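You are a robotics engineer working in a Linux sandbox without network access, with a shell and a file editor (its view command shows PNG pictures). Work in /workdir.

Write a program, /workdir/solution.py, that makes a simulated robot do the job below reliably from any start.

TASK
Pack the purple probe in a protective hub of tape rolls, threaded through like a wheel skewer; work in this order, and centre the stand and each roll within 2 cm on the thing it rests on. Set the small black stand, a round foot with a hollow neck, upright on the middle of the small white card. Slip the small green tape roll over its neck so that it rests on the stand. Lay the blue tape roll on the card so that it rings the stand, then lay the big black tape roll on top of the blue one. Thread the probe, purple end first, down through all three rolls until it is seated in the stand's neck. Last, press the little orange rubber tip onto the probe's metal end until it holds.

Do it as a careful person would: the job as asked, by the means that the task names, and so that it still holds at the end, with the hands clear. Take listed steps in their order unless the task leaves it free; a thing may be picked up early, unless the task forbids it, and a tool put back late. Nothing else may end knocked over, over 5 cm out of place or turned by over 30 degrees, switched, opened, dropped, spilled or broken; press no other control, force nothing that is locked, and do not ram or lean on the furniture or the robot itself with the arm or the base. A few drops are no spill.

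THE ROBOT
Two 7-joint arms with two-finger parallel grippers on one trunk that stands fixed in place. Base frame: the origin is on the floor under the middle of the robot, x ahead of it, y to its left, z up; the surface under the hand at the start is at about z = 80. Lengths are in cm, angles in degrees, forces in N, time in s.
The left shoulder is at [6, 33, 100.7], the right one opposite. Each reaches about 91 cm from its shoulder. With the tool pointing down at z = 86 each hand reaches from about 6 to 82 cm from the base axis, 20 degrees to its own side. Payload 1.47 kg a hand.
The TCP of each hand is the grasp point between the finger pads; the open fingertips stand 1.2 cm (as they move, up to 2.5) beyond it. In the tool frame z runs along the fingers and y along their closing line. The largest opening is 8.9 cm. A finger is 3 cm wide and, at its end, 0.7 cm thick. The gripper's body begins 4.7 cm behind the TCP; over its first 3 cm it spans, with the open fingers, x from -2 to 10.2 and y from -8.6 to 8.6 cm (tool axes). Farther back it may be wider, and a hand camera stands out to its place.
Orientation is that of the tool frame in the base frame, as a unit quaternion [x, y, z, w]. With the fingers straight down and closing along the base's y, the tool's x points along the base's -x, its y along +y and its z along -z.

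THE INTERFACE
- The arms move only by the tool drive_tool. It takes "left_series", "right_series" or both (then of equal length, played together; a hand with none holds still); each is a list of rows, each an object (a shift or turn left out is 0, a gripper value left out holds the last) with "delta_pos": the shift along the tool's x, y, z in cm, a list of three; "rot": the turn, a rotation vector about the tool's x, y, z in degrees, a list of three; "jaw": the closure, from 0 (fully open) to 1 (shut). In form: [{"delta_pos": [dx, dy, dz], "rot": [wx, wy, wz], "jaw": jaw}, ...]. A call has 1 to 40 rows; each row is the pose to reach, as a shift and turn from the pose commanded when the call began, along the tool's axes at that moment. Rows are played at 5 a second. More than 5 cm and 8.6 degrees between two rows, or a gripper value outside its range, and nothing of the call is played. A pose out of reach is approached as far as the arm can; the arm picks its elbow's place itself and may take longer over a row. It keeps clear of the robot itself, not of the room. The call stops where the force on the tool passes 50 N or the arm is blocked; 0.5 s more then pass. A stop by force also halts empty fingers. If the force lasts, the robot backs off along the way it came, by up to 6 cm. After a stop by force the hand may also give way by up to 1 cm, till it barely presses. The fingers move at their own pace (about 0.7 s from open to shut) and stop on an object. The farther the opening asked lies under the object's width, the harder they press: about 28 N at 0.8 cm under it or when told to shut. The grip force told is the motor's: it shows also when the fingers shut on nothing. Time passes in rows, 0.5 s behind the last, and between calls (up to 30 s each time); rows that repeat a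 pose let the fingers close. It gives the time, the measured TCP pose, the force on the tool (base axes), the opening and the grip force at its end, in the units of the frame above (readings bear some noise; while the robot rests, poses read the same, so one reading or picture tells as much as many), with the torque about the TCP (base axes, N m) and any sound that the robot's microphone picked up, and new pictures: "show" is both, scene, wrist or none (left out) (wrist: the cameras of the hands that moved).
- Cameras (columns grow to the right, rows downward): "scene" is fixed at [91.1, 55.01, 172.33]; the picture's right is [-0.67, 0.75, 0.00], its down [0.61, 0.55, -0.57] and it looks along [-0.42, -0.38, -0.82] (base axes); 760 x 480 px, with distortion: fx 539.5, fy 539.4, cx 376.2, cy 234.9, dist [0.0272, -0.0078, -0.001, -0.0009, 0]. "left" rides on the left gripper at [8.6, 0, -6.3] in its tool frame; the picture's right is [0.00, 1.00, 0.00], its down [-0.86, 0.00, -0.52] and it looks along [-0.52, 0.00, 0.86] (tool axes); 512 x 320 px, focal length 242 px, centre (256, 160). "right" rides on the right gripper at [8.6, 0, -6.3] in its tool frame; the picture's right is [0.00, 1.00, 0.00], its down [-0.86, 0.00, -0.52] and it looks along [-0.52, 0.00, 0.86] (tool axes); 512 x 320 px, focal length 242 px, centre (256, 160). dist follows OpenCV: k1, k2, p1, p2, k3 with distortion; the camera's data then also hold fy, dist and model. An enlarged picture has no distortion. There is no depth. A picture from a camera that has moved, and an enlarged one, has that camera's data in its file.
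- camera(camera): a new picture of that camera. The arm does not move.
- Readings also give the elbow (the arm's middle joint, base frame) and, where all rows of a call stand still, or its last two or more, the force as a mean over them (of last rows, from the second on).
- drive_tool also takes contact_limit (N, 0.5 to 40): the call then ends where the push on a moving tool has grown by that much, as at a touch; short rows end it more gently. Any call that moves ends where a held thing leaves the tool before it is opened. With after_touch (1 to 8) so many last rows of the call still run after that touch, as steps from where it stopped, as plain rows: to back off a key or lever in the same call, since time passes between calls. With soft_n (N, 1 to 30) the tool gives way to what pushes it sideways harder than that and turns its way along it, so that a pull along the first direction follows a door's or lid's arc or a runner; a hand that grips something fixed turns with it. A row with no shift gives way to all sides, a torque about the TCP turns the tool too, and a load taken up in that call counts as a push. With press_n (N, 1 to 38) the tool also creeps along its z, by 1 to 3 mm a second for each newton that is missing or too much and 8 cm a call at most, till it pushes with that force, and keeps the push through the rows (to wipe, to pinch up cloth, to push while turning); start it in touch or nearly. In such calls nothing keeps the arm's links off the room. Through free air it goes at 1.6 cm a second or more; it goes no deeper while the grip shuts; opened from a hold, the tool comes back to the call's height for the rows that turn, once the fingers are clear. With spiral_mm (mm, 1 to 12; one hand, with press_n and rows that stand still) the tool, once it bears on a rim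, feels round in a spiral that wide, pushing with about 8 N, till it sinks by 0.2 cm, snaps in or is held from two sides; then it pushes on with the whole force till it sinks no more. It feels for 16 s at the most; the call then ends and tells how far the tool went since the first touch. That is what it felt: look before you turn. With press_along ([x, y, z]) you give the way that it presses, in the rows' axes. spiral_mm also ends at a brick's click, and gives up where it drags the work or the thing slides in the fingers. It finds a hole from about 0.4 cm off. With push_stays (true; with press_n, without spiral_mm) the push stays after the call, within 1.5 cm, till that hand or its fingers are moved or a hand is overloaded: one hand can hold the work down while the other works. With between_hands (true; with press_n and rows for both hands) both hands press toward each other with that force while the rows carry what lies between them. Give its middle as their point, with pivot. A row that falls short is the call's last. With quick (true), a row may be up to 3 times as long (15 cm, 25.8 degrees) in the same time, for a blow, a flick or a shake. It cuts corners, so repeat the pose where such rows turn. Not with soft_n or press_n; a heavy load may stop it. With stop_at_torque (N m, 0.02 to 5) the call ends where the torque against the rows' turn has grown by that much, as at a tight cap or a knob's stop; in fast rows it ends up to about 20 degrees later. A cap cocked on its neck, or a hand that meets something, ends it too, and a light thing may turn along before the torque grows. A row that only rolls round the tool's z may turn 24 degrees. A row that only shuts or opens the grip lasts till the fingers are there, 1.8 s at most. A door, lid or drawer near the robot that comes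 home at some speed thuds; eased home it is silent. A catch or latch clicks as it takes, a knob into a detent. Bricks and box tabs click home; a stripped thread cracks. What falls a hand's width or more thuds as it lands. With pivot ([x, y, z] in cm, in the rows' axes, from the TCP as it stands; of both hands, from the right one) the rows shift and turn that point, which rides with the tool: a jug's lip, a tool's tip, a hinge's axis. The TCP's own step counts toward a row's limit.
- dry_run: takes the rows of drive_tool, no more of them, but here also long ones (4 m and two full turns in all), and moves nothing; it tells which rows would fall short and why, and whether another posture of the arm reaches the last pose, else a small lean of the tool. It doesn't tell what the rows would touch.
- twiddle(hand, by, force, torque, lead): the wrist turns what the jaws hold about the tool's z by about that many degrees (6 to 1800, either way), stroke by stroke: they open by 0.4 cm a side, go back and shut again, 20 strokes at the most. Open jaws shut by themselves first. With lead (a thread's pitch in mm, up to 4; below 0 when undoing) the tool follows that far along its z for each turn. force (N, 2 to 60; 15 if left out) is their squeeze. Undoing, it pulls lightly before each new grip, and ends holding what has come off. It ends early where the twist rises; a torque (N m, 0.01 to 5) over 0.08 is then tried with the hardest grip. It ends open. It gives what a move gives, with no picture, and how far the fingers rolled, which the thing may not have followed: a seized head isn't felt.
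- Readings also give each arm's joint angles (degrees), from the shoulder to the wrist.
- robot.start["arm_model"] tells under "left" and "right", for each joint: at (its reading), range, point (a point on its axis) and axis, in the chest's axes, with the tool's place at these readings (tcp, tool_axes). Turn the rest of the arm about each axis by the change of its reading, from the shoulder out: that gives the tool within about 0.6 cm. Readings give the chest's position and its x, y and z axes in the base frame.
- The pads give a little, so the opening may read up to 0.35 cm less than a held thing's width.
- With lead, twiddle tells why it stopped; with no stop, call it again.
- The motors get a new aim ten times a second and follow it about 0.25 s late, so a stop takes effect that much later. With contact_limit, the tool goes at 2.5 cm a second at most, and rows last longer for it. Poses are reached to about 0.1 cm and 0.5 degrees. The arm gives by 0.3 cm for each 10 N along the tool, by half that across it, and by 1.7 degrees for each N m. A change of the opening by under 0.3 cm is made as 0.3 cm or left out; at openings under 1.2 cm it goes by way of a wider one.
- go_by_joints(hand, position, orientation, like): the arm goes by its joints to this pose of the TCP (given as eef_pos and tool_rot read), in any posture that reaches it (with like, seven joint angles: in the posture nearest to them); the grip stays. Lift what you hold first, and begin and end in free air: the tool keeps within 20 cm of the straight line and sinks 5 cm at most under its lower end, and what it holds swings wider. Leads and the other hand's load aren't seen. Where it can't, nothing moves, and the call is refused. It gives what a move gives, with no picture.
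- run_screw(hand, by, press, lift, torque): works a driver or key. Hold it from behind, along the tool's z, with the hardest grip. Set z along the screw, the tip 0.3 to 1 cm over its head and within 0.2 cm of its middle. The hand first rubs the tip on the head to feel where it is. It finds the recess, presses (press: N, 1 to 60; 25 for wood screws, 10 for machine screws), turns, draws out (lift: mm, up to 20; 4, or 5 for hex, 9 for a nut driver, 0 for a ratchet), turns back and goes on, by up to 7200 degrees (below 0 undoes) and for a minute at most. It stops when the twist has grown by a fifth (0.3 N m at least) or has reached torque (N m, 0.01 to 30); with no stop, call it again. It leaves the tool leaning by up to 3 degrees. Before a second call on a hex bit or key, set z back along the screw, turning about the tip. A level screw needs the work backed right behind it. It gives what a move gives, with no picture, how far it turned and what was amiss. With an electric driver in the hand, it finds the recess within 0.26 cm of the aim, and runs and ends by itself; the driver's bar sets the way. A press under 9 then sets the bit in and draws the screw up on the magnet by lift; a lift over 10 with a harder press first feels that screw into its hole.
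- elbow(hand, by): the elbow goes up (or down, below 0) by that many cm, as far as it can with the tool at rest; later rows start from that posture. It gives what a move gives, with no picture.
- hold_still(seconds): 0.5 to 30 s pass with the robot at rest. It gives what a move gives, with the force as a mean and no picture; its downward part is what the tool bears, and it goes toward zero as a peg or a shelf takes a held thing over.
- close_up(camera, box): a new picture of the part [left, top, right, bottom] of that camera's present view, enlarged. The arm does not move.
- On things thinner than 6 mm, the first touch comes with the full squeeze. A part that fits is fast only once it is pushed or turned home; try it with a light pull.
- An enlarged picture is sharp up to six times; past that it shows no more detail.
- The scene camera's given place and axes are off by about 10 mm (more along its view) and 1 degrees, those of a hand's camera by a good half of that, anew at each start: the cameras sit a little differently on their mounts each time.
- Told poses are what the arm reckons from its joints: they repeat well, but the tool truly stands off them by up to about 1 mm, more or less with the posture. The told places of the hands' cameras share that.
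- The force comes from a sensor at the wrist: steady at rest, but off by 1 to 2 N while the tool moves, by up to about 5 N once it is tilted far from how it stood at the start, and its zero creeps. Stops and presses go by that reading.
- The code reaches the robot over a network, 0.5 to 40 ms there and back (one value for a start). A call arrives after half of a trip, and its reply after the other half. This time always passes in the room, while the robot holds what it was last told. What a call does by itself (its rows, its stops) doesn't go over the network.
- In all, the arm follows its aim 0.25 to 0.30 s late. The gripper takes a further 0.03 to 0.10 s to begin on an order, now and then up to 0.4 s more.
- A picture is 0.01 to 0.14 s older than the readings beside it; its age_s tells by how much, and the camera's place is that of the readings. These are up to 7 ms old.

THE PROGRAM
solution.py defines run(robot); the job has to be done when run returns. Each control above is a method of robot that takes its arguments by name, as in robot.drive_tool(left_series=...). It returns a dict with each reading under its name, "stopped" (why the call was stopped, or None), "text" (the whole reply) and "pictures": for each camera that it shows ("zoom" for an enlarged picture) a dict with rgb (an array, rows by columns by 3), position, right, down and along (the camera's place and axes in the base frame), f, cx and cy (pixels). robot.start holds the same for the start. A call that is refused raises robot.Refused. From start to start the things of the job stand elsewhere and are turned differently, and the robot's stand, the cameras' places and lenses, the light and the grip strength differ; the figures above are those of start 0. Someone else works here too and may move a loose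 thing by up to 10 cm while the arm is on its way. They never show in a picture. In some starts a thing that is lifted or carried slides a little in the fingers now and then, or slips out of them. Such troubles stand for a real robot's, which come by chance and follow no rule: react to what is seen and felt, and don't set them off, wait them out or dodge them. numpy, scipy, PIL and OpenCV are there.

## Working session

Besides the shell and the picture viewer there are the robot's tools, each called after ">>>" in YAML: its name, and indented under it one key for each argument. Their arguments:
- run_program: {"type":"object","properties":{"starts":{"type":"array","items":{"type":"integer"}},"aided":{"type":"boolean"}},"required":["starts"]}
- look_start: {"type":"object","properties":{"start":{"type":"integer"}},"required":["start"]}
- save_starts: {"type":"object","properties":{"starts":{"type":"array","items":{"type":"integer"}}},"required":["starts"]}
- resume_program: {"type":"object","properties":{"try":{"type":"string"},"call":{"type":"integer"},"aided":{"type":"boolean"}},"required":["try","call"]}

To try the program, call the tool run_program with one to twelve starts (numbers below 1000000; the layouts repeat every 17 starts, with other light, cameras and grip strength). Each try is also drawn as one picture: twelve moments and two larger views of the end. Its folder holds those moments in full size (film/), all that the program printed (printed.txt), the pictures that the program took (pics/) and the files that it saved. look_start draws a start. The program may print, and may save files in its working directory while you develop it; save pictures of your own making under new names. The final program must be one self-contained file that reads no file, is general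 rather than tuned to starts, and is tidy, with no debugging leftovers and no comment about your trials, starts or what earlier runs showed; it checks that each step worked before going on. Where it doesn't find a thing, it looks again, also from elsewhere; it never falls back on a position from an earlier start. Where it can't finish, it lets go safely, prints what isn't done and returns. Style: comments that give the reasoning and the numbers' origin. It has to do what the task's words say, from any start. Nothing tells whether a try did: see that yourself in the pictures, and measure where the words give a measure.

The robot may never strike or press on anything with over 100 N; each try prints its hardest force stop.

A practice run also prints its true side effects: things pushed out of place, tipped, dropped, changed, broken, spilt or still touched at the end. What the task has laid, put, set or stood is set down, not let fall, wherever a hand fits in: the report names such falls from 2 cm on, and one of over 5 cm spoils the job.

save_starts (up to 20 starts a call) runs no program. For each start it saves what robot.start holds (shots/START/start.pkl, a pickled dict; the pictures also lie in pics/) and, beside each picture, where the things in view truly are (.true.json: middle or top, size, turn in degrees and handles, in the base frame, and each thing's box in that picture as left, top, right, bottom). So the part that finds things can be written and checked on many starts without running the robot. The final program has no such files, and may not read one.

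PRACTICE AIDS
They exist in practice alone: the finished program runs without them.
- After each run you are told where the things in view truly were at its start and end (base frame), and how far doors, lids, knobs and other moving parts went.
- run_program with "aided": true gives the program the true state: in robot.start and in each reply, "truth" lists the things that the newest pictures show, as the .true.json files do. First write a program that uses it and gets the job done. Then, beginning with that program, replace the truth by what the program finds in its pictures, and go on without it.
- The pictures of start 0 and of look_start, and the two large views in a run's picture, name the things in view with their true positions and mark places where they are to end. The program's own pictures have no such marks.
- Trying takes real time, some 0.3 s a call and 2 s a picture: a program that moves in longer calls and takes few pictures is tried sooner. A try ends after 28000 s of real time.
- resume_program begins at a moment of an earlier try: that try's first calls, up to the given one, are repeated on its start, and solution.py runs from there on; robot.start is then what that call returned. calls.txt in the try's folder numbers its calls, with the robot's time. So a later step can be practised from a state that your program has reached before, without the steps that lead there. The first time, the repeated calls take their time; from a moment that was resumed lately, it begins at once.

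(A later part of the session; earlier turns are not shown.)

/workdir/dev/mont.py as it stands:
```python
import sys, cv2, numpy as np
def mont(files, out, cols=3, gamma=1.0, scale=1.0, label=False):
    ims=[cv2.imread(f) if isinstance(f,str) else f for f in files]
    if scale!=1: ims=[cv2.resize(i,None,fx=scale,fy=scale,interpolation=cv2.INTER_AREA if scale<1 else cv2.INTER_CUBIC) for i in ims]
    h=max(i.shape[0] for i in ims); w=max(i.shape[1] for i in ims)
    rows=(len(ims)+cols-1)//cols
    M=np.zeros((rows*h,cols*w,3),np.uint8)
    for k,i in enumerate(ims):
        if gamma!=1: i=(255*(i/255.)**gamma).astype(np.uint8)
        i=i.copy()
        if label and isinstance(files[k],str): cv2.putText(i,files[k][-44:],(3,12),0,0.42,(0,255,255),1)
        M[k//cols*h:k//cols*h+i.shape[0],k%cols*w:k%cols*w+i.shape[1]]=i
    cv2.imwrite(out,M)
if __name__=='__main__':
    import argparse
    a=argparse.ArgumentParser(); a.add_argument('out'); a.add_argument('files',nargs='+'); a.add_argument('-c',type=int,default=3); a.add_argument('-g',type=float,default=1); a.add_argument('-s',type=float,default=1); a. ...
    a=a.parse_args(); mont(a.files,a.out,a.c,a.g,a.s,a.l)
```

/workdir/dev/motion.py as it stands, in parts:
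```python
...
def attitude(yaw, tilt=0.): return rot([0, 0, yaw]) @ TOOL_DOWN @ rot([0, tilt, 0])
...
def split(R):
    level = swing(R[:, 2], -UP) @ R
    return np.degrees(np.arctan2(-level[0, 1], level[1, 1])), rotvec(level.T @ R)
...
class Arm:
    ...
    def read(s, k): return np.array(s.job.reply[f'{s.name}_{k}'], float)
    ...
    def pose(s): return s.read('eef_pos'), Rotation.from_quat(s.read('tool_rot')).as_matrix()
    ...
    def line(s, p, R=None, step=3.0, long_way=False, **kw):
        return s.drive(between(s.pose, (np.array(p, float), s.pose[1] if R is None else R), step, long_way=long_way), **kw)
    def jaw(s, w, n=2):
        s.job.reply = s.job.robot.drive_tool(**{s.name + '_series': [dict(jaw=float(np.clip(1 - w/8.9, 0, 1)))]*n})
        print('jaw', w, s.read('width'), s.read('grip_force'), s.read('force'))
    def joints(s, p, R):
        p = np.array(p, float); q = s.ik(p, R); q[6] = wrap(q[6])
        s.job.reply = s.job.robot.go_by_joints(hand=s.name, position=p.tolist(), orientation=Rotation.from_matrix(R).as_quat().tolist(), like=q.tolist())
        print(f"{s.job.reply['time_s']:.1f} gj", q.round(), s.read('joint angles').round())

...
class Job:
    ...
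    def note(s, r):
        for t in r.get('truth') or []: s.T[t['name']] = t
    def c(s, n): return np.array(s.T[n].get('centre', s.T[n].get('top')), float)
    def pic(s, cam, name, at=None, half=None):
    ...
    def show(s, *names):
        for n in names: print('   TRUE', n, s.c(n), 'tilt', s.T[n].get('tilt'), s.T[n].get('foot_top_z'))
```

View /workdir/pics/a.png

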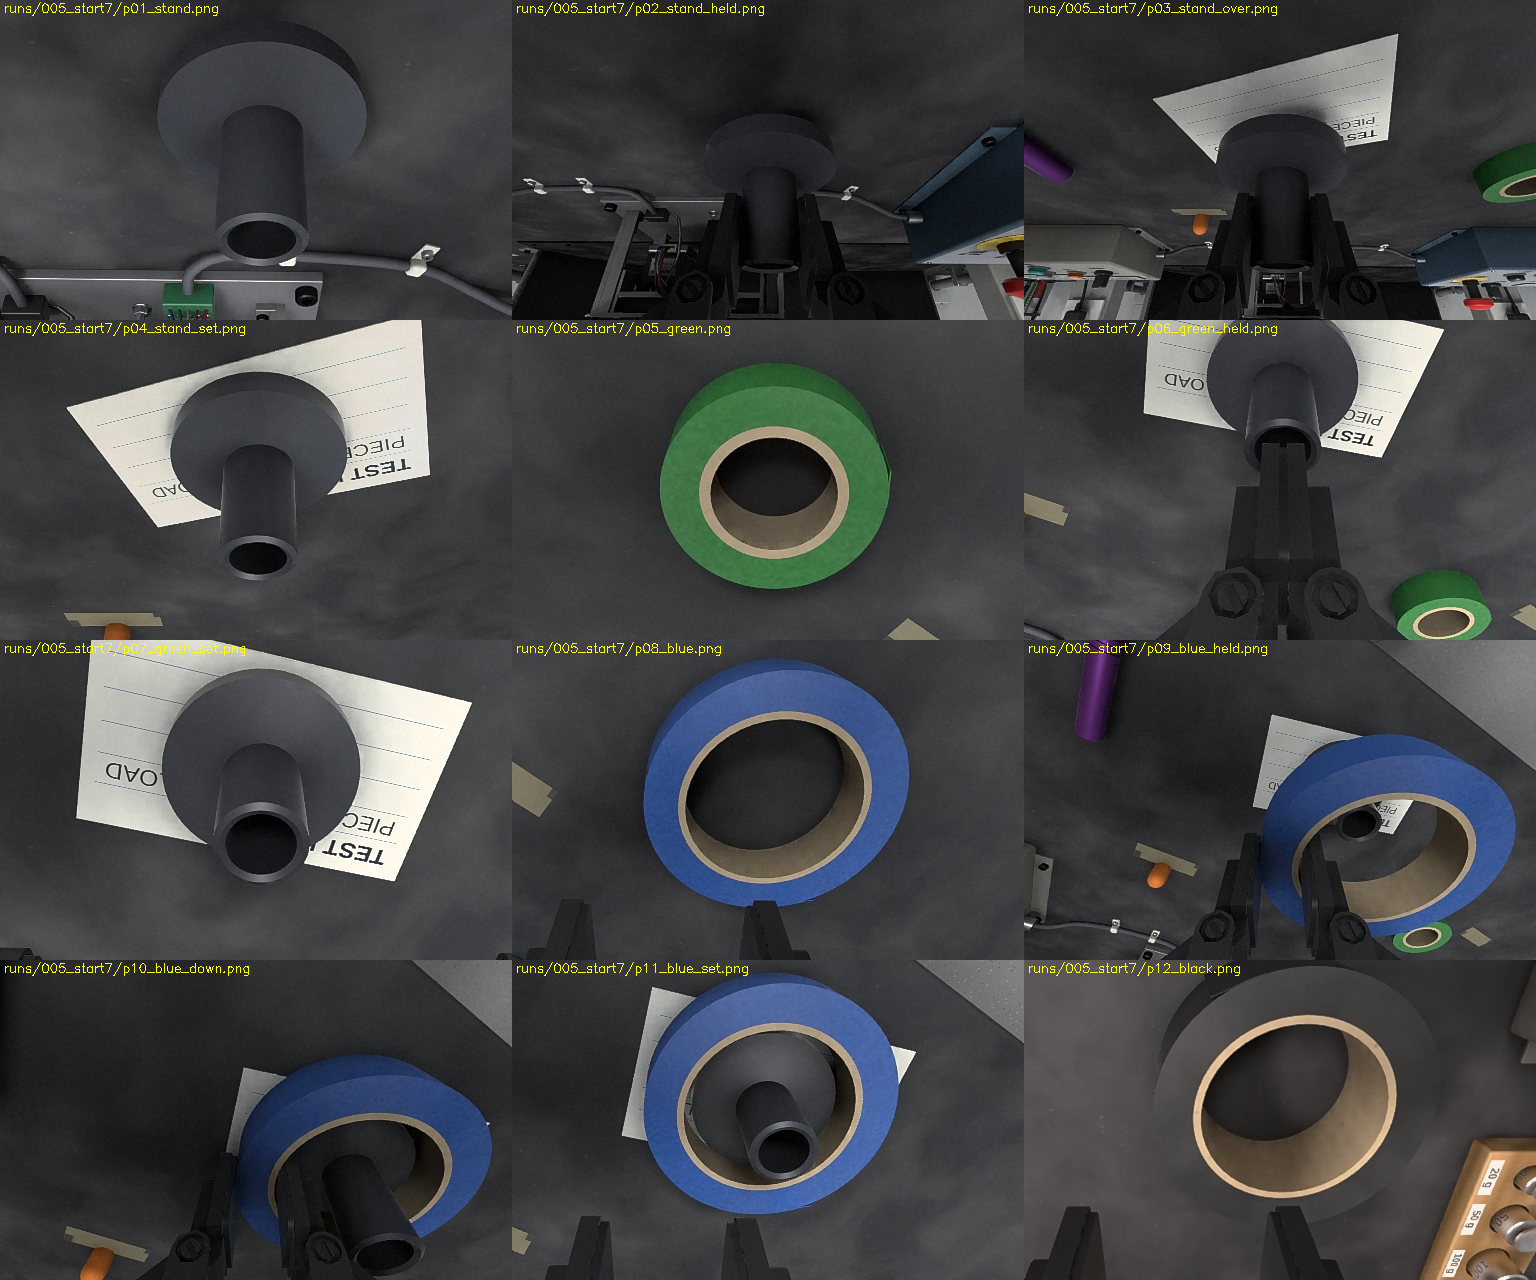

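View /workdir/pics/b.png

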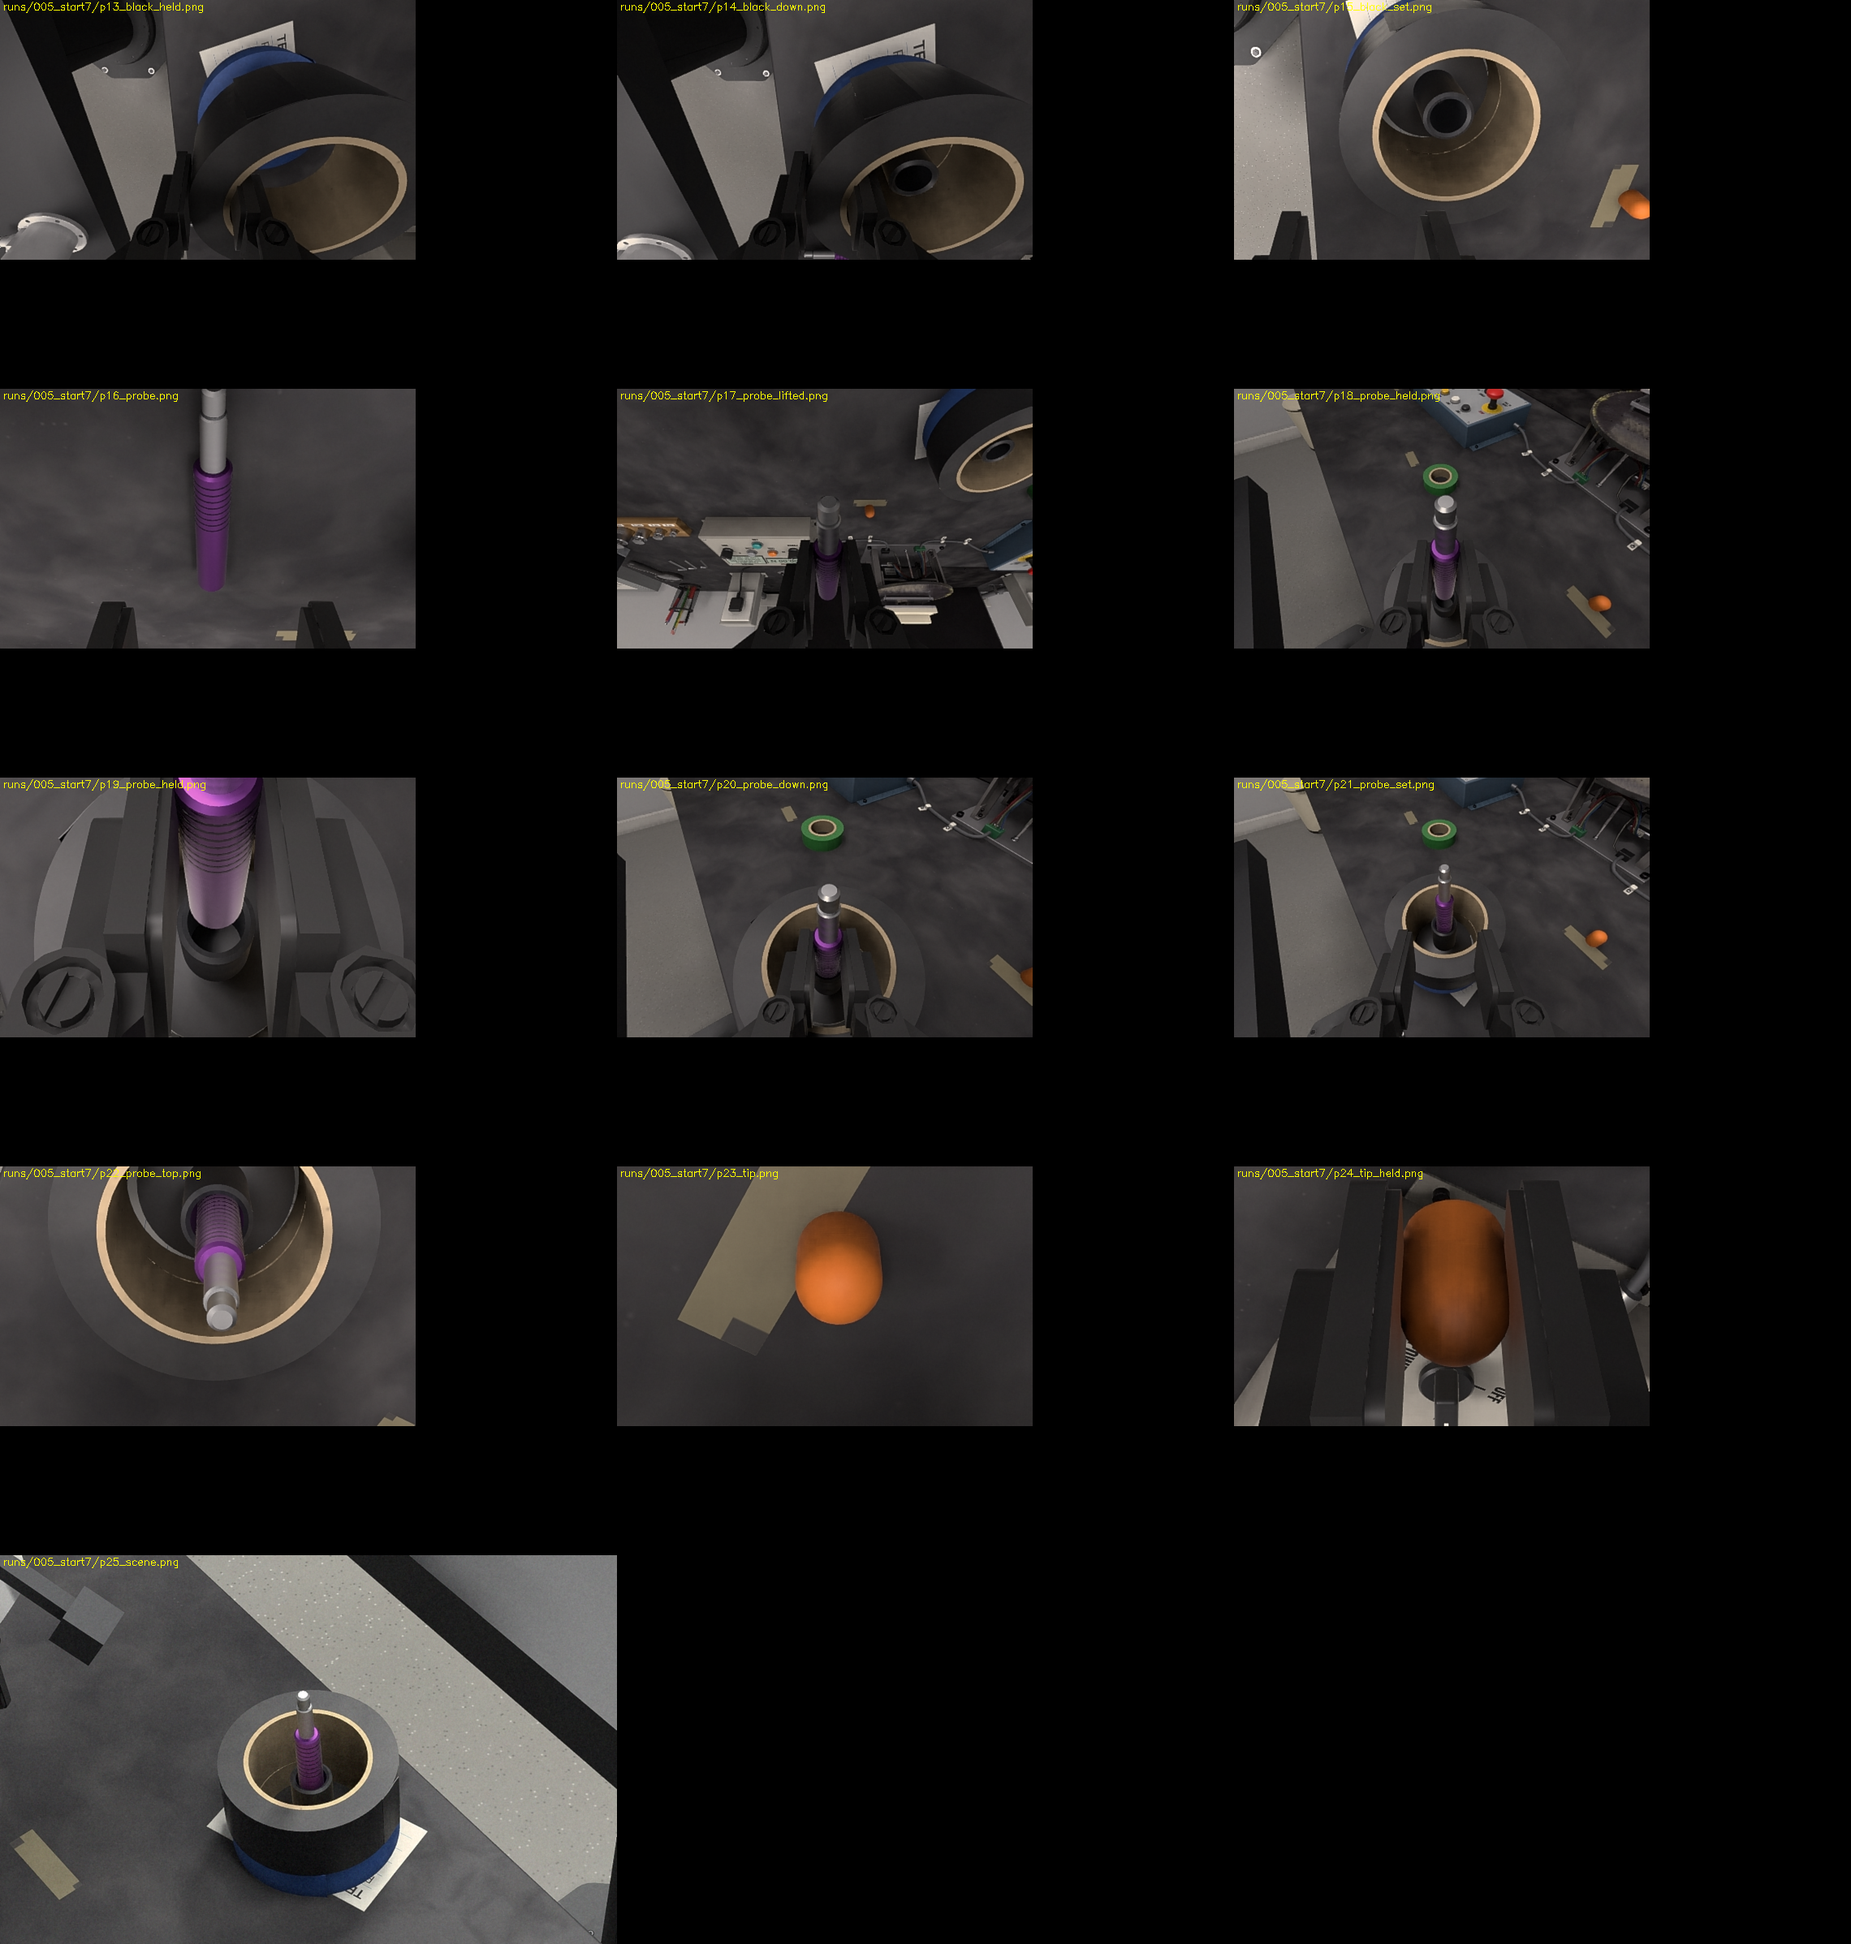

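```bash
cd /workdir; cat > solution.py <<'EOF'
import sys; sys.path.insert(0, '/workdir/dev')
from motion import *
def run(robot):
    print(robot.start.keys())
    if 'arm_model' not in robot.start:
        robot.start['arm_model'] = pickle.load(open('/workdir/shots/7/start.pkl','rb'))['arm_model']
    j = Job(robot); L, R = j.L, j.R
    ST, CA, GR, BL, BK, PR, TP = 'probe stand', 'test log card', 'insulating tape', 'masking tape', 'duct tape', 'touch probe', 'rubber tip'
    A = attitude(-60)
    x, y = 41.55, -2.67
    R.line([x, y, 98.5], A); R.line([x, y, 97], A)
    L.joints([41.5, 12, 96], attitude(90, 65))
    j.pic('left', 'side', np.array([41.5, -2.7, 93.5]), 2.5); j.show(PR, TP)
    for z in np.arange(96.7, 94.6, -0.15):
        R.line([x, y, z], A)
        if R.read('force')[2] > 32: break
    print(j.reply['text'][-300:])
    j.pic('left', 'side', np.array([41.5, -2.7, 93.5]), 2.5); j.show(PR, TP)
    R.line([x, y, 97], A); print(robot.hold_still(seconds=1)['right_force'])
    j.pic('left', 'side', np.array([41.5, -2.7, 93.5]), 2.5); j.show(PR, TP)
    R.line([x, y, 94.5], A, step=0.2, contact_limit=3); R.jaw(3.5)
    R.line([x, y, 101], A)
    j.pic('left', 'side', np.array([41.5, -2.7, 93.5]), 2.5); j.show(PR, TP)
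EOF
```

```text
(no output)
```

>>> resume_program:
  try: "runs/005_start7"
  call: 89
  aided: true

```text
start 7: the program ran to its end; ended at 166 s after 27 calls; force stops 0; side effects: none; picture: runs/006_start7/film.png
truly, at the start (base frame, cm): probe stand middle [62.0, 6.7, 82.7], turned 70.0 degrees; test log card middle [41.4, -2.7, 80.0], turned -73.0 degrees; insulating tape middle [46.2, 16.0, 80.9], turned -137.0 degrees; masking tape middle [44.0, 35.7, 81.2], turned 147.0 degrees; duct tape middle [50.1, -46.1, 82.4], turned -144.0 degrees; touch probe middle [40.6, -20.0, 80.8], turned -90.0 degrees; probe stand well top [62.0, 6.7, 80.8], turned 70.0 degrees; plus jog button middle [64.2, 27.3, 85.6], slid to -0.0 (shut 0.0, open 0.4); minus jog button middle [64.2, 31.3, 85.6], slid to -0.0 (shut 0.0, open 0.4); sweep button middle [64.2, 35.7, 85.6], slid to -0.0 (shut 0.0, open 0.4); stop knob middle [69.3, 24.9, 87.9], slid to 0.0 (shut 0.0, open 0.8); rubber tip middle [58.0, -12.0, 81.1], turned -90.0 degrees; speed dial middle [68.9, 37.3, 86.1], turned to 40.0 degrees (shut -40.0, open 40.0); angle dial middle [73.1, 30.7, 86.1], turned to 120.0 degrees (shut -120.0, open 120.0); meter switch middle [66.3, -26.7, 85.7], turned to 60.0 degrees (shut 0.0, open 60.0); log button middle [63.7, -33.5, 85.2], slid to -0.0 (shut 0.0, open 0.4)
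truly, at the end (base frame, cm): probe stand middle [41.4, -2.7, 82.8], turned 69.0 degrees; test log card middle [41.4, -2.7, 80.0], turned -73.0 degrees; insulating tape middle [51.7, 16.1, 80.9], turned -137.0 degrees; masking tape middle [41.3, -2.9, 81.3], turned 148.0 degrees; duct tape middle [41.4, -2.9, 85.0], turned -146.0 degrees; touch probe middle [41.5, -2.6, 87.3], turned 154.0 degrees; probe stand well top [41.4, -2.7, 80.9], turned 69.0 degrees; rubber tip middle [41.5, -2.6, 93.8], turned -81.0 degrees; plus jog button middle [64.2, 27.3, 85.6], slid to -0.0 (shut 0.0, open 0.4); minus jog button middle [64.2, 31.3, 85.6], slid to -0.0 (shut 0.0, open 0.4); stop knob middle [69.3, 24.9, 87.9], slid to 0.0 (shut 0.0, open 0.8); sweep button middle [64.2, 35.7, 85.6], slid to -0.0 (shut 0.0, open 0.4); meter switch middle [66.3, -26.7, 85.7], turned to 60.0 degrees (shut 0.0, open 60.0); angle dial middle [73.1, 30.7, 86.1], turned to 120.0 degrees (shut -120.0, open 120.0); speed dial middle [68.9, 37.3, 86.1], turned to 40.0 degrees (shut -40.0, open 40.0); turntable middle [80.4, 0.0, 90.9], turned to 90.0 degrees (shut 0.0, open 90.0)
truly, parts that move: plus jog button slides from 0 (shut) to 4 (open) mm: -0 at the start, -0 to -0 on the way, -0 at the end; minus jog button slides from 0 (shut) to 4 (open) mm: -0 at the start, -0 to -0 on the way, -0 at the end; sweep button slides from 0 (shut) to 4 (open) mm: -0 at the start, -0 to -0 on the way, -0 at the end; stop knob slides from 0 (shut) to 8 (open) mm: 0 at the start, 0 to 0 on the way, 0 at the end; speed dial turns from -40 (shut) to 40 (open) degrees: 40 at the start, 40 to 40 on the way, 40 at the end; angle dial turns from -120 (shut) to 120 (open) degrees: 120 at the start, 120 to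 120 on the way, 120 at the end; meter switch turns from 0 (shut) to 60 (open) degrees: 60 at the start, 60 to 60 on the way, 60 at the end; log button slides from 0 (shut) to 4 (open) mm: -0 at the start, -0 to -0 on the way, -0 at the end
ight err [-0.06  0.06 -0.09] [-0.1  0.1 -0.3] at [41.49 -2.61 95.71] F [ 0.3 -0.3 -0.1] w 1.56 J [ 12.   0.  28. 118.  -0.  62. -79.] elb 130.0 
153.9 right err [ 0.04 -0.05  0.07] [-0.   0.2  0.3] at [41.59 -2.72 95.72] F [ 0.2  0.1 -0.2] w 1.56 J [ 12.   0.  28. 118.  -0.  62. -80.] elb 130.0 
154.7 right err [-0.02  0.08  0.  ] [ 0.   0.  -0.2] at [41.53 -2.59 95.5 ] F [-0.1 -0.4  0. ] w 1.56 J [ 12.   0.  28. 119.  -0.  61. -79.] elb 130.0 
155.5 right err [ 0.04 -0.04  0.04] [ 0.   0.  -0.2] at [41.59 -2.71 95.39] F [ 0.2 -0.2  0.1] w 1.56 J [ 12.   0.  28. 119.  -0.  61. -79.] elb 130.0 
156.2 right err [0.   0.04 0.06] [-0.2 -0.4  0.3] at [41.55 -2.63 95.26] F [ 0.  -0.1  2.4] w 1.56 J [ 12.   0.  28. 119.  -1.  61. -79.] elb 130.0 
157.0 right err [0.01 0.03 0.19] [ 0.2 -0.1  0.4] at [41.56 -2.64 95.24] F [-0.2 -0.1  5.3] w 1.56 J [ 12.   0.  28. 119.  -0.  60. -80.] elb 130.0 
157.7 right err [0.11 0.05 0.31] [-0.  -0.3 -0.1] at [41.66 -2.62 95.21] F [-0.3 -0.4  9.5] w 1.56 J [ 12.   1.  28. 119.  -0.  60. -79.] elb 129.89 
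158.5 right err [0.04 0.07 0.35] [ 0.3 -0.2 -0.1] at [41.59 -2.6  95.1 ] F [-0.6 -0.2 16.4] w 1.56 J [ 12.   1.  28. 119.  -0.  60. -79.] elb 130.0 
159.2 right err [ 0.01 -0.08 -0.12] [-0.1  0.1 -0.3] at [41.56 -2.75 94.48] F [-0.1 -0.6 13.4] w 1.52 J [ 12.   1.  28. 120.  -1.  60. -79.] elb 129.88 
1.52
right_grip_force: 12.6
right_joint angles: [12.3, 1.0, 28.2, 119.7, -0.7, 59.5, -78.9]
right_elbow: [10.49, -29.51, 129.88]
right joints allow a turn about the tool's z of: [250.0, -90.0]
chest position: [-0.01, 0.01, 100.7]
chest axes: [[1.0, 0.0, 0.0001], [0.0, 1.0, 0.0], [-0.0001, 0.0, 1.0]]
   TRUE touch probe [41.5 -2.8 87.3] tilt 0 [80.8, 93.7]
   TRUE rubber tip [41.5 -2.8 93.8] tilt 0 [92.7, 94.9]
160.0 right err [-0.23 -0.16 -0.93] [-0.2  0.8 -0.1] at [41.32 -2.83 96.07] F [ 0.3 -0.6 -0.3] w 1.52 J [ 12.   0.  28. 118.   0.  63. -80.] elb 130.0 
[0.5, -0.8, -0.4]
   TRUE touch probe [41.2 -2.8 88.9] tilt 1 [82.5, 95.4]
   TRUE rubber tip [41.3 -2.8 95.4] tilt 1 [94.3, 96.5]
163.8 right err [0.05 0.07 0.04] [-0.   0.2  0.3] at [41.6  -2.6  94.54] F [-0.7 -0.7 -0.3] w 1.52 J [ 12.   1.  28. 119.  -1.  60. -79.] elb 129.9 
jaw 3.5 3.52 0.0 [ 0.2 -0.2 -0.3]
166.2 right err [-0.02 -0.03 -0.02] [-0.  -0.3 -0.3] at [ 41.53  -2.7  100.98] F [ 0.1 -0.3 -0.2] w 3.52 J [ 12.  -2.  28. 112.   1.  70. -80.] elb 130.22 
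   TRUE touch probe [41.5 -2.6 87.3] tilt 0 [80.9, 93.7]
   TRUE rubber tip [41.5 -2.6 93.8] tilt 0 [92.7, 94.9]
```

```bash
cd /workdir; cut -c1-150 runs/006_start7/printed.txt | head -20; python3 dev/mont.py pics/a.png runs/006_start7/p0*.png -c 2 -l
```

```text
dict_keys(['stopped', 'text', 'time_s', 'left_eef_pos', 'left_tool_rot', 'left_force', 'left_wrist_torque', 'left_width', 'left_grip_force', 'left_joi
144.6 right err [ 0.01  0.03 -0.04] [-0.1  0.2 -0. ] at [41.56 -2.64 98.46] F [-0.1 -0.2 -0.4] w 1.56 J [ 12.  -1.  28. 115.   0.  66. -80.] elb 130.1
145.4 right err [0.01 0.02 0.09] [ 0.3 -0.2  0.1] at [41.56 -2.65 97.09] F [ 0.3 -0.3  0.5] w 1.56 J [ 12.  -1.  28. 117.   0.  63. -80.] elb 130.12 
147.9 gj [   2.   -9.    0.  145.   73.   71. -133.] [   3.   -9.   -1.  145.   73.   71. -133.]
   TRUE touch probe [41.5 -2.7 87.3] tilt 0 [80.9, 93.7]
   TRUE rubber tip [41.5 -2.7 95.2] tilt 0 [94.1, 96.3]
148.7 right err [0.01 0.01 0.06] [ 0.3 -0.   0.1] at [41.56 -2.66 96.76] F [-0.1 -0.2  0. ] w 1.56 J [ 12.  -0.  28. 118.   0.  63. -80.] elb 130.0 
149.4 right err [0.02 0.05 0.01] [-0.4  0.1 -0.3] at [41.57 -2.62 96.56] F [ 0.  -0.2  1.6] w 1.56 J [ 12.   0.  28. 117.  -0.  63. -79.] elb 130.01 
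150.2 right err [-0.03 -0.03  0.13] [ 0.1 -0.5 -0.3] at [41.52 -2.7  96.53] F [-0.4  0.1  3.4] w 1.56 J [ 12.  -1.  28. 118.   0.  62. -79.] elb 130.1
150.9 right err [0.04 0.04 0.27] [-0.2 -0.3  0.3] at [41.59 -2.63 96.52] F [-0.2 -0.4  6.4] w 1.56 J [ 12.  -0.  28. 118.  -0.  62. -80.] elb 130.0 
151.7 right err [0.07 0.06 0.22] [0.  0.  0.3] at [41.62 -2.61 96.32] F [ 0.  -0.7  9.7] w 1.56 J [ 12.   0.  28. 118.  -0.  62. -80.] elb 130.0 
152.4 right err [-0.08 -0.16 -0.63] [ 0.4  0.4 -0.2] at [41.47 -2.83 95.32] F [-0.2 -0.2  0.3] w 1.56 J [ 12.   0.  28. 119.   0.  61. -80.] elb 130.0
153.2 right err [-0.06  0.06 -0.09] [-0.1  0.1 -0.3] at [41.49 -2.61 95.71] F [ 0.3 -0.3 -0.1] w 1.56 J [ 12.   0.  28. 118.  -0.  62. -79.] elb 130.0
153.9 right err [ 0.04 -0.05  0.07] [-0.   0.2  0.3] at [41.59 -2.72 95.72] F [ 0.2  0.1 -0.2] w 1.56 J [ 12.   0.  28. 118.  -0.  62. -80.] elb 130.0
154.7 right err [-0.02  0.08  0.  ] [ 0.   0.  -0.2] at [41.53 -2.59 95.5 ] F [-0.1 -0.4  0. ] w 1.56 J [ 12.   0.  28. 119.  -0.  61. -79.] elb 130.0
155.5 right err [ 0.04 -0.04  0.04] [ 0.   0.  -0.2] at [41.59 -2.71 95.39] F [ 0.2 -0.2  0.1] w 1.56 J [ 12.   0.  28. 119.  -0.  61. -79.] elb 130.0
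156.2 right err [0.   0.04 0.06] [-0.2 -0.4  0.3] at [41.55 -2.63 95.26] F [ 0.  -0.1  2.4] w 1.56 J [ 12.   0.  28. 119.  -1.  61. -79.] elb 130.0 
157.0 right err [0.01 0.03 0.19] [ 0.2 -0.1  0.4] at [41.56 -2.64 95.24] F [-0.2 -0.1  5.3] w 1.56 J [ 12.   0.  28. 119.  -0.  60. -80.] elb 130.0 
157.7 right err [0.11 0.05 0.31] [-0.  -0.3 -0.1] at [41.66 -2.62 95.21] F [-0.3 -0.4  9.5] w 1.56 J [ 12.   1.  28. 119.  -0.  60. -79.] elb 129.89 
158.5 right err [0.04 0.07 0.35] [ 0.3 -0.2 -0.1] at [41.59 -2.6  95.1 ] F [-0.6 -0.2 16.4] w 1.56 J [ 12.   1.  28. 119.  -0.  60. -79.] elb 130.0 
```

View /workdir/pics/a.png

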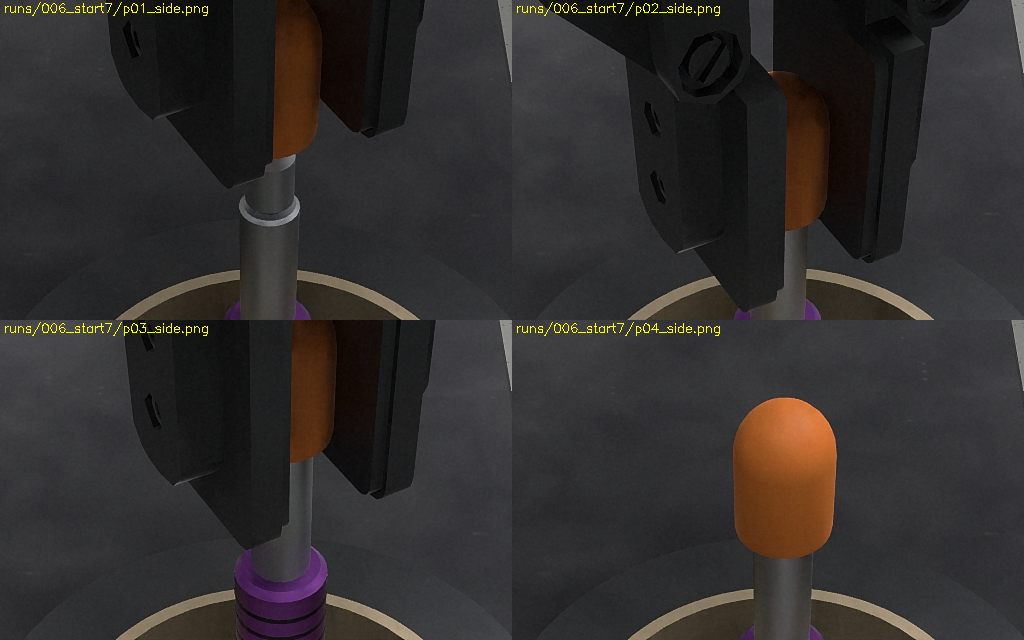

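```bash
cd /workdir; cat > solution.py <<'EOF'
import sys; sys.path.insert(0, '/workdir/dev')
from motion import *
def run(robot):
    j = Job(robot); L, R = j.L, j.R
    ST, CA, GR, BL, BK, PR, TP = 'probe stand', 'test log card', 'insulating tape', 'masking tape', 'duct tape', 'touch probe', 'rubber tip'
    A = attitude(-60)
    x, y = 41.55, -2.67
    R.jaw(0)
    R.line([x, y, 98.5], A); R.line([x, y, 97], A)
    L.joints([41.5, 12, 96], attitude(90, 65))
    j.pic('left', 'side', np.array([41.5, -2.7, 93.5]), 2.5); j.show(PR, TP)
    for off in [0.45, 0.3, 0.2, 0.1, 0]:
        R.line([x + off, y, 96.9], A); R.line([x + off, y, 96.9], A)
        print('OFFSET', off)
        for k in range(22):
            j.reply = robot.drive_tool(right_series=[dict(delta_pos=[0, 0, 0.12])]); j.note(j.reply)
            print(R.pose[0], R.read('force'), R.read('width'), 'tip', j.c(TP), j.T[TP]['tilt'], j.T[TP]['foot_top_z'], 'probe', j.c(PR), j.T[PR]['tilt'], j.reply['text'].split('\n')[-1][:80] if 'chest' not in j.reply['text'].split('\n')[-1] else '')
            if R.read('force')[2] > 20: break
        j.pic('left', 'side', np.array([41.5, -2.7, 93.5]), 2.5)
        if j.c(TP)[2] < 94: break
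        R.line([x + off, y, 97.5], A)
    print(j.reply['text'])
EOF
```

```text
(no output)
```

>>> resume_program:
  try: "runs/005_start7"
  call: 89
  aided: true

```text
start 7: the program ran to its end; ended at 240 s after 130 calls; force stops 0; side effects: probe/cap is still touched; picture: runs/007_start7/film.png
truly, at the start (base frame, cm): probe stand middle [62.0, 6.7, 82.7], turned 70.0 degrees; test log card middle [41.4, -2.7, 80.0], turned -73.0 degrees; insulating tape middle [46.2, 16.0, 80.9], turned -137.0 degrees; masking tape middle [44.0, 35.7, 81.2], turned 147.0 degrees; duct tape middle [50.1, -46.1, 82.4], turned -144.0 degrees; touch probe middle [40.6, -20.0, 80.8], turned -90.0 degrees; probe stand well top [62.0, 6.7, 80.8], turned 70.0 degrees; plus jog button middle [64.2, 27.3, 85.6], slid to -0.0 (shut 0.0, open 0.4); minus jog button middle [64.2, 31.3, 85.6], slid to -0.0 (shut 0.0, open 0.4); sweep button middle [64.2, 35.7, 85.6], slid to -0.0 (shut 0.0, open 0.4); stop knob middle [69.3, 24.9, 87.9], slid to 0.0 (shut 0.0, open 0.8); rubber tip middle [58.0, -12.0, 81.1], turned -90.0 degrees; speed dial middle [68.9, 37.3, 86.1], turned to 40.0 degrees (shut -40.0, open 40.0); angle dial middle [73.1, 30.7, 86.1], turned to 120.0 degrees (shut -120.0, open 120.0); meter switch middle [66.3, -26.7, 85.7], turned to 60.0 degrees (shut 0.0, open 60.0); log button middle [63.7, -33.5, 85.2], slid to -0.0 (shut 0.0, open 0.4)
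truly, at the end (base frame, cm): probe stand middle [41.5, -2.7, 82.8], turned 71.0 degrees; test log card middle [41.4, -2.7, 80.0], turned -73.0 degrees; insulating tape middle [51.7, 16.1, 80.9], turned -137.0 degrees; masking tape middle [41.3, -2.9, 81.3], turned 148.0 degrees; duct tape middle [41.4, -2.9, 85.0], turned -146.0 degrees; touch probe middle [41.6, -2.6, 87.3], turned 152.0 degrees; probe stand well top [41.5, -2.7, 80.9], turned 71.0 degrees; rubber tip middle [41.6, -2.7, 93.9], turned -81.0 degrees; plus jog button middle [64.2, 27.3, 85.6], slid to -0.0 (shut 0.0, open 0.4); minus jog button middle [64.2, 31.3, 85.6], slid to -0.0 (shut 0.0, open 0.4); stop knob middle [69.3, 24.9, 87.9], slid to 0.0 (shut 0.0, open 0.8); sweep button middle [64.2, 35.7, 85.6], slid to -0.0 (shut 0.0, open 0.4); meter switch middle [66.3, -26.7, 85.7], turned to 60.0 degrees (shut 0.0, open 60.0); home button middle [64.2, 39.7, 85.6], slid to -0.0 (shut 0.0, open 0.4); speed dial middle [68.9, 37.3, 86.1], turned to 40.0 degrees (shut -40.0, open 40.0); turntable middle [80.4, 0.0, 90.9], turned to 90.0 degrees (shut 0.0, open 90.0)
truly, parts that move: plus jog button slides from 0 (shut) to 4 (open) mm: -0 at the start, -0 to -0 on the way, -0 at the end; minus jog button slides from 0 (shut) to 4 (open) mm: -0 at the start, -0 to -0 on the way, -0 at the end; sweep button slides from 0 (shut) to 4 (open) mm: -0 at the start, -0 to -0 on the way, -0 at the end; stop knob slides from 0 (shut) to 8 (open) mm: 0 at the start, 0 to 0 on the way, 0 at the end; speed dial turns from -40 (shut) to 40 (open) degrees: 40 at the start, 40 to 40 on the way, 40 at the end; angle dial turns from -120 (shut) to 120 (open) degrees: 120 at the start, 120 to 120 on the way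, 120 at the end; meter switch turns from 0 (shut) to 60 (open) degrees: 60 at the start, 60 to 60 on the way, 60 at the end; log button slides from 0 (shut) to 4 (open) mm: -0 at the start, -0 to -0 on the way, -0 at the end
 96.19] [ 0.2 -0.1  0.4] 1.52 tip [41.6 -2.7 95.6] 5 [94.4, 96.8] probe [41.6 -2.6 87.3] 0 
[41.53 -2.59 96.07] [0.1 0.  0.3] 1.52 tip [41.5 -2.7 95.5] 5 [94.3, 96.7] probe [41.6 -2.6 87.3] 0 
[41.52 -2.59 95.97] [ 0.3 -0.1  0.2] 1.52 tip [41.5 -2.7 95.4] 5 [94.2, 96.5] probe [41.6 -2.6 87.3] 0 
[41.53 -2.61 95.85] [ 0.4 -0.2  0.1] 1.52 tip [41.5 -2.7 95.2] 5 [94.1, 96.4] probe [41.6 -2.6 87.3] 0 
[41.53 -2.59 95.76] [ 0.4 -0.3  0.2] 1.52 tip [41.6 -2.7 95.1] 5 [93.9, 96.3] probe [41.6 -2.6 87.3] 0 
[41.55 -2.6  95.61] [ 0.2 -0.4  0.3] 1.52 tip [41.6 -2.7 95. ] 5 [93.8, 96.2] probe [41.6 -2.6 87.3] 0 
[41.54 -2.58 95.43] [ 0.3 -0.5  0.6] 1.52 tip [41.6 -2.7 94.8] 5 [93.6, 96.0] probe [41.6 -2.6 87.3] 0 
[41.55 -2.57 95.42] [ 0.1 -0.6  2.1] 1.52 tip [41.6 -2.7 94.8] 5 [93.6, 96.0] probe [41.6 -2.6 87.3] 0 
[41.52 -2.6  95.22] [ 0.1 -0.1  0.4] 1.52 tip [41.5 -2.7 94.6] 5 [93.4, 95.8] probe [41.5 -2.6 87.3] 0 
[41.53 -2.62 95.13] [0.1 0.  0.1] 1.52 tip [41.5 -2.7 94.5] 5 [93.3, 95.7] probe [41.5 -2.6 87.3] 0 
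[41.53 -2.61 95.  ] [0.3 0.1 0.1] 1.52 tip [41.5 -2.7 94.4] 5 [93.2, 95.6] probe [41.5 -2.6 87.3] 0 
[41.53 -2.6  94.88] [0.1 0.2 0. ] 1.52 tip [41.6 -2.7 94.3] 5 [93.1, 95.5] probe [41.5 -2.6 87.3] 0 
[41.56 -2.59 94.76] [0.3 0.2 0.9] 1.52 tip [41.6 -2.7 94.2] 5 [93.0, 95.3] probe [41.5 -2.6 87.3] 0 
[41.52 -2.59 94.65] [0.2 0.  1.2] 1.52 tip [41.6 -2.7 94.1] 5 [92.9, 95.2] probe [41.5 -2.6 87.3] 0 
[41.56 -2.57 94.56] [ 0.2 -0.2  1.6] 1.52 tip [41.6 -2.7 94. ] 5 [92.8, 95.1] probe [41.5 -2.6 87.3] 0 
[41.61 -2.54 94.51] [ 0.1 -0.4  3.8] 1.52 tip [41.6 -2.6 93.9] 5 [92.7, 95.1] probe [41.6 -2.6 87.3] 0 
[41.6  -2.56 94.48] [ 0.4 -0.3  5.5] 1.52 tip [41.6 -2.7 93.9] 5 [92.7, 95.1] probe [41.6 -2.6 87.3] 0 
time_s: 239.9
left_eef_pos: [41.47, 12.04, 96.0]
left_tool_rot: [-0.596, 0.596, -0.38, -0.38]
left_force: [-0.4, -0.7, -0.5]
left_wrist_torque: [-0.03, 0.0, 0.03]
left_width: 3.0
left_grip_force: 0.1
left_joint angles: [2.8, -9.0, -1.2, 145.2, 73.0, 71.0, -133.0]
left_elbow: [6.59, 33.1, 130.49]
right_eef_pos: [41.6, -2.56, 94.48]
right_tool_rot: [0.502, 0.865, 0.002, 0.001]
right_force: [0.4, -0.3, 5.5]
right_wrist_torque: [-0.04, 0.05, 0.01]
right_width: 1.52
right_grip_force: 21.9
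right_joint angles: [12.8, 1.0, 27.9, 119.7, -0.6, 59.2, -78.7]
right_elbow: [10.48, -29.49, 129.89]
right joints allow a turn about the tool's z of: [250.0, -90.0]
chest position: [-0.01, 0.01, 100.7]
chest axes: [[1.0, 0.0, 0.0001], [0.0, 1.0, 0.0], [-0.0001, 0.0, 1.0]]
```

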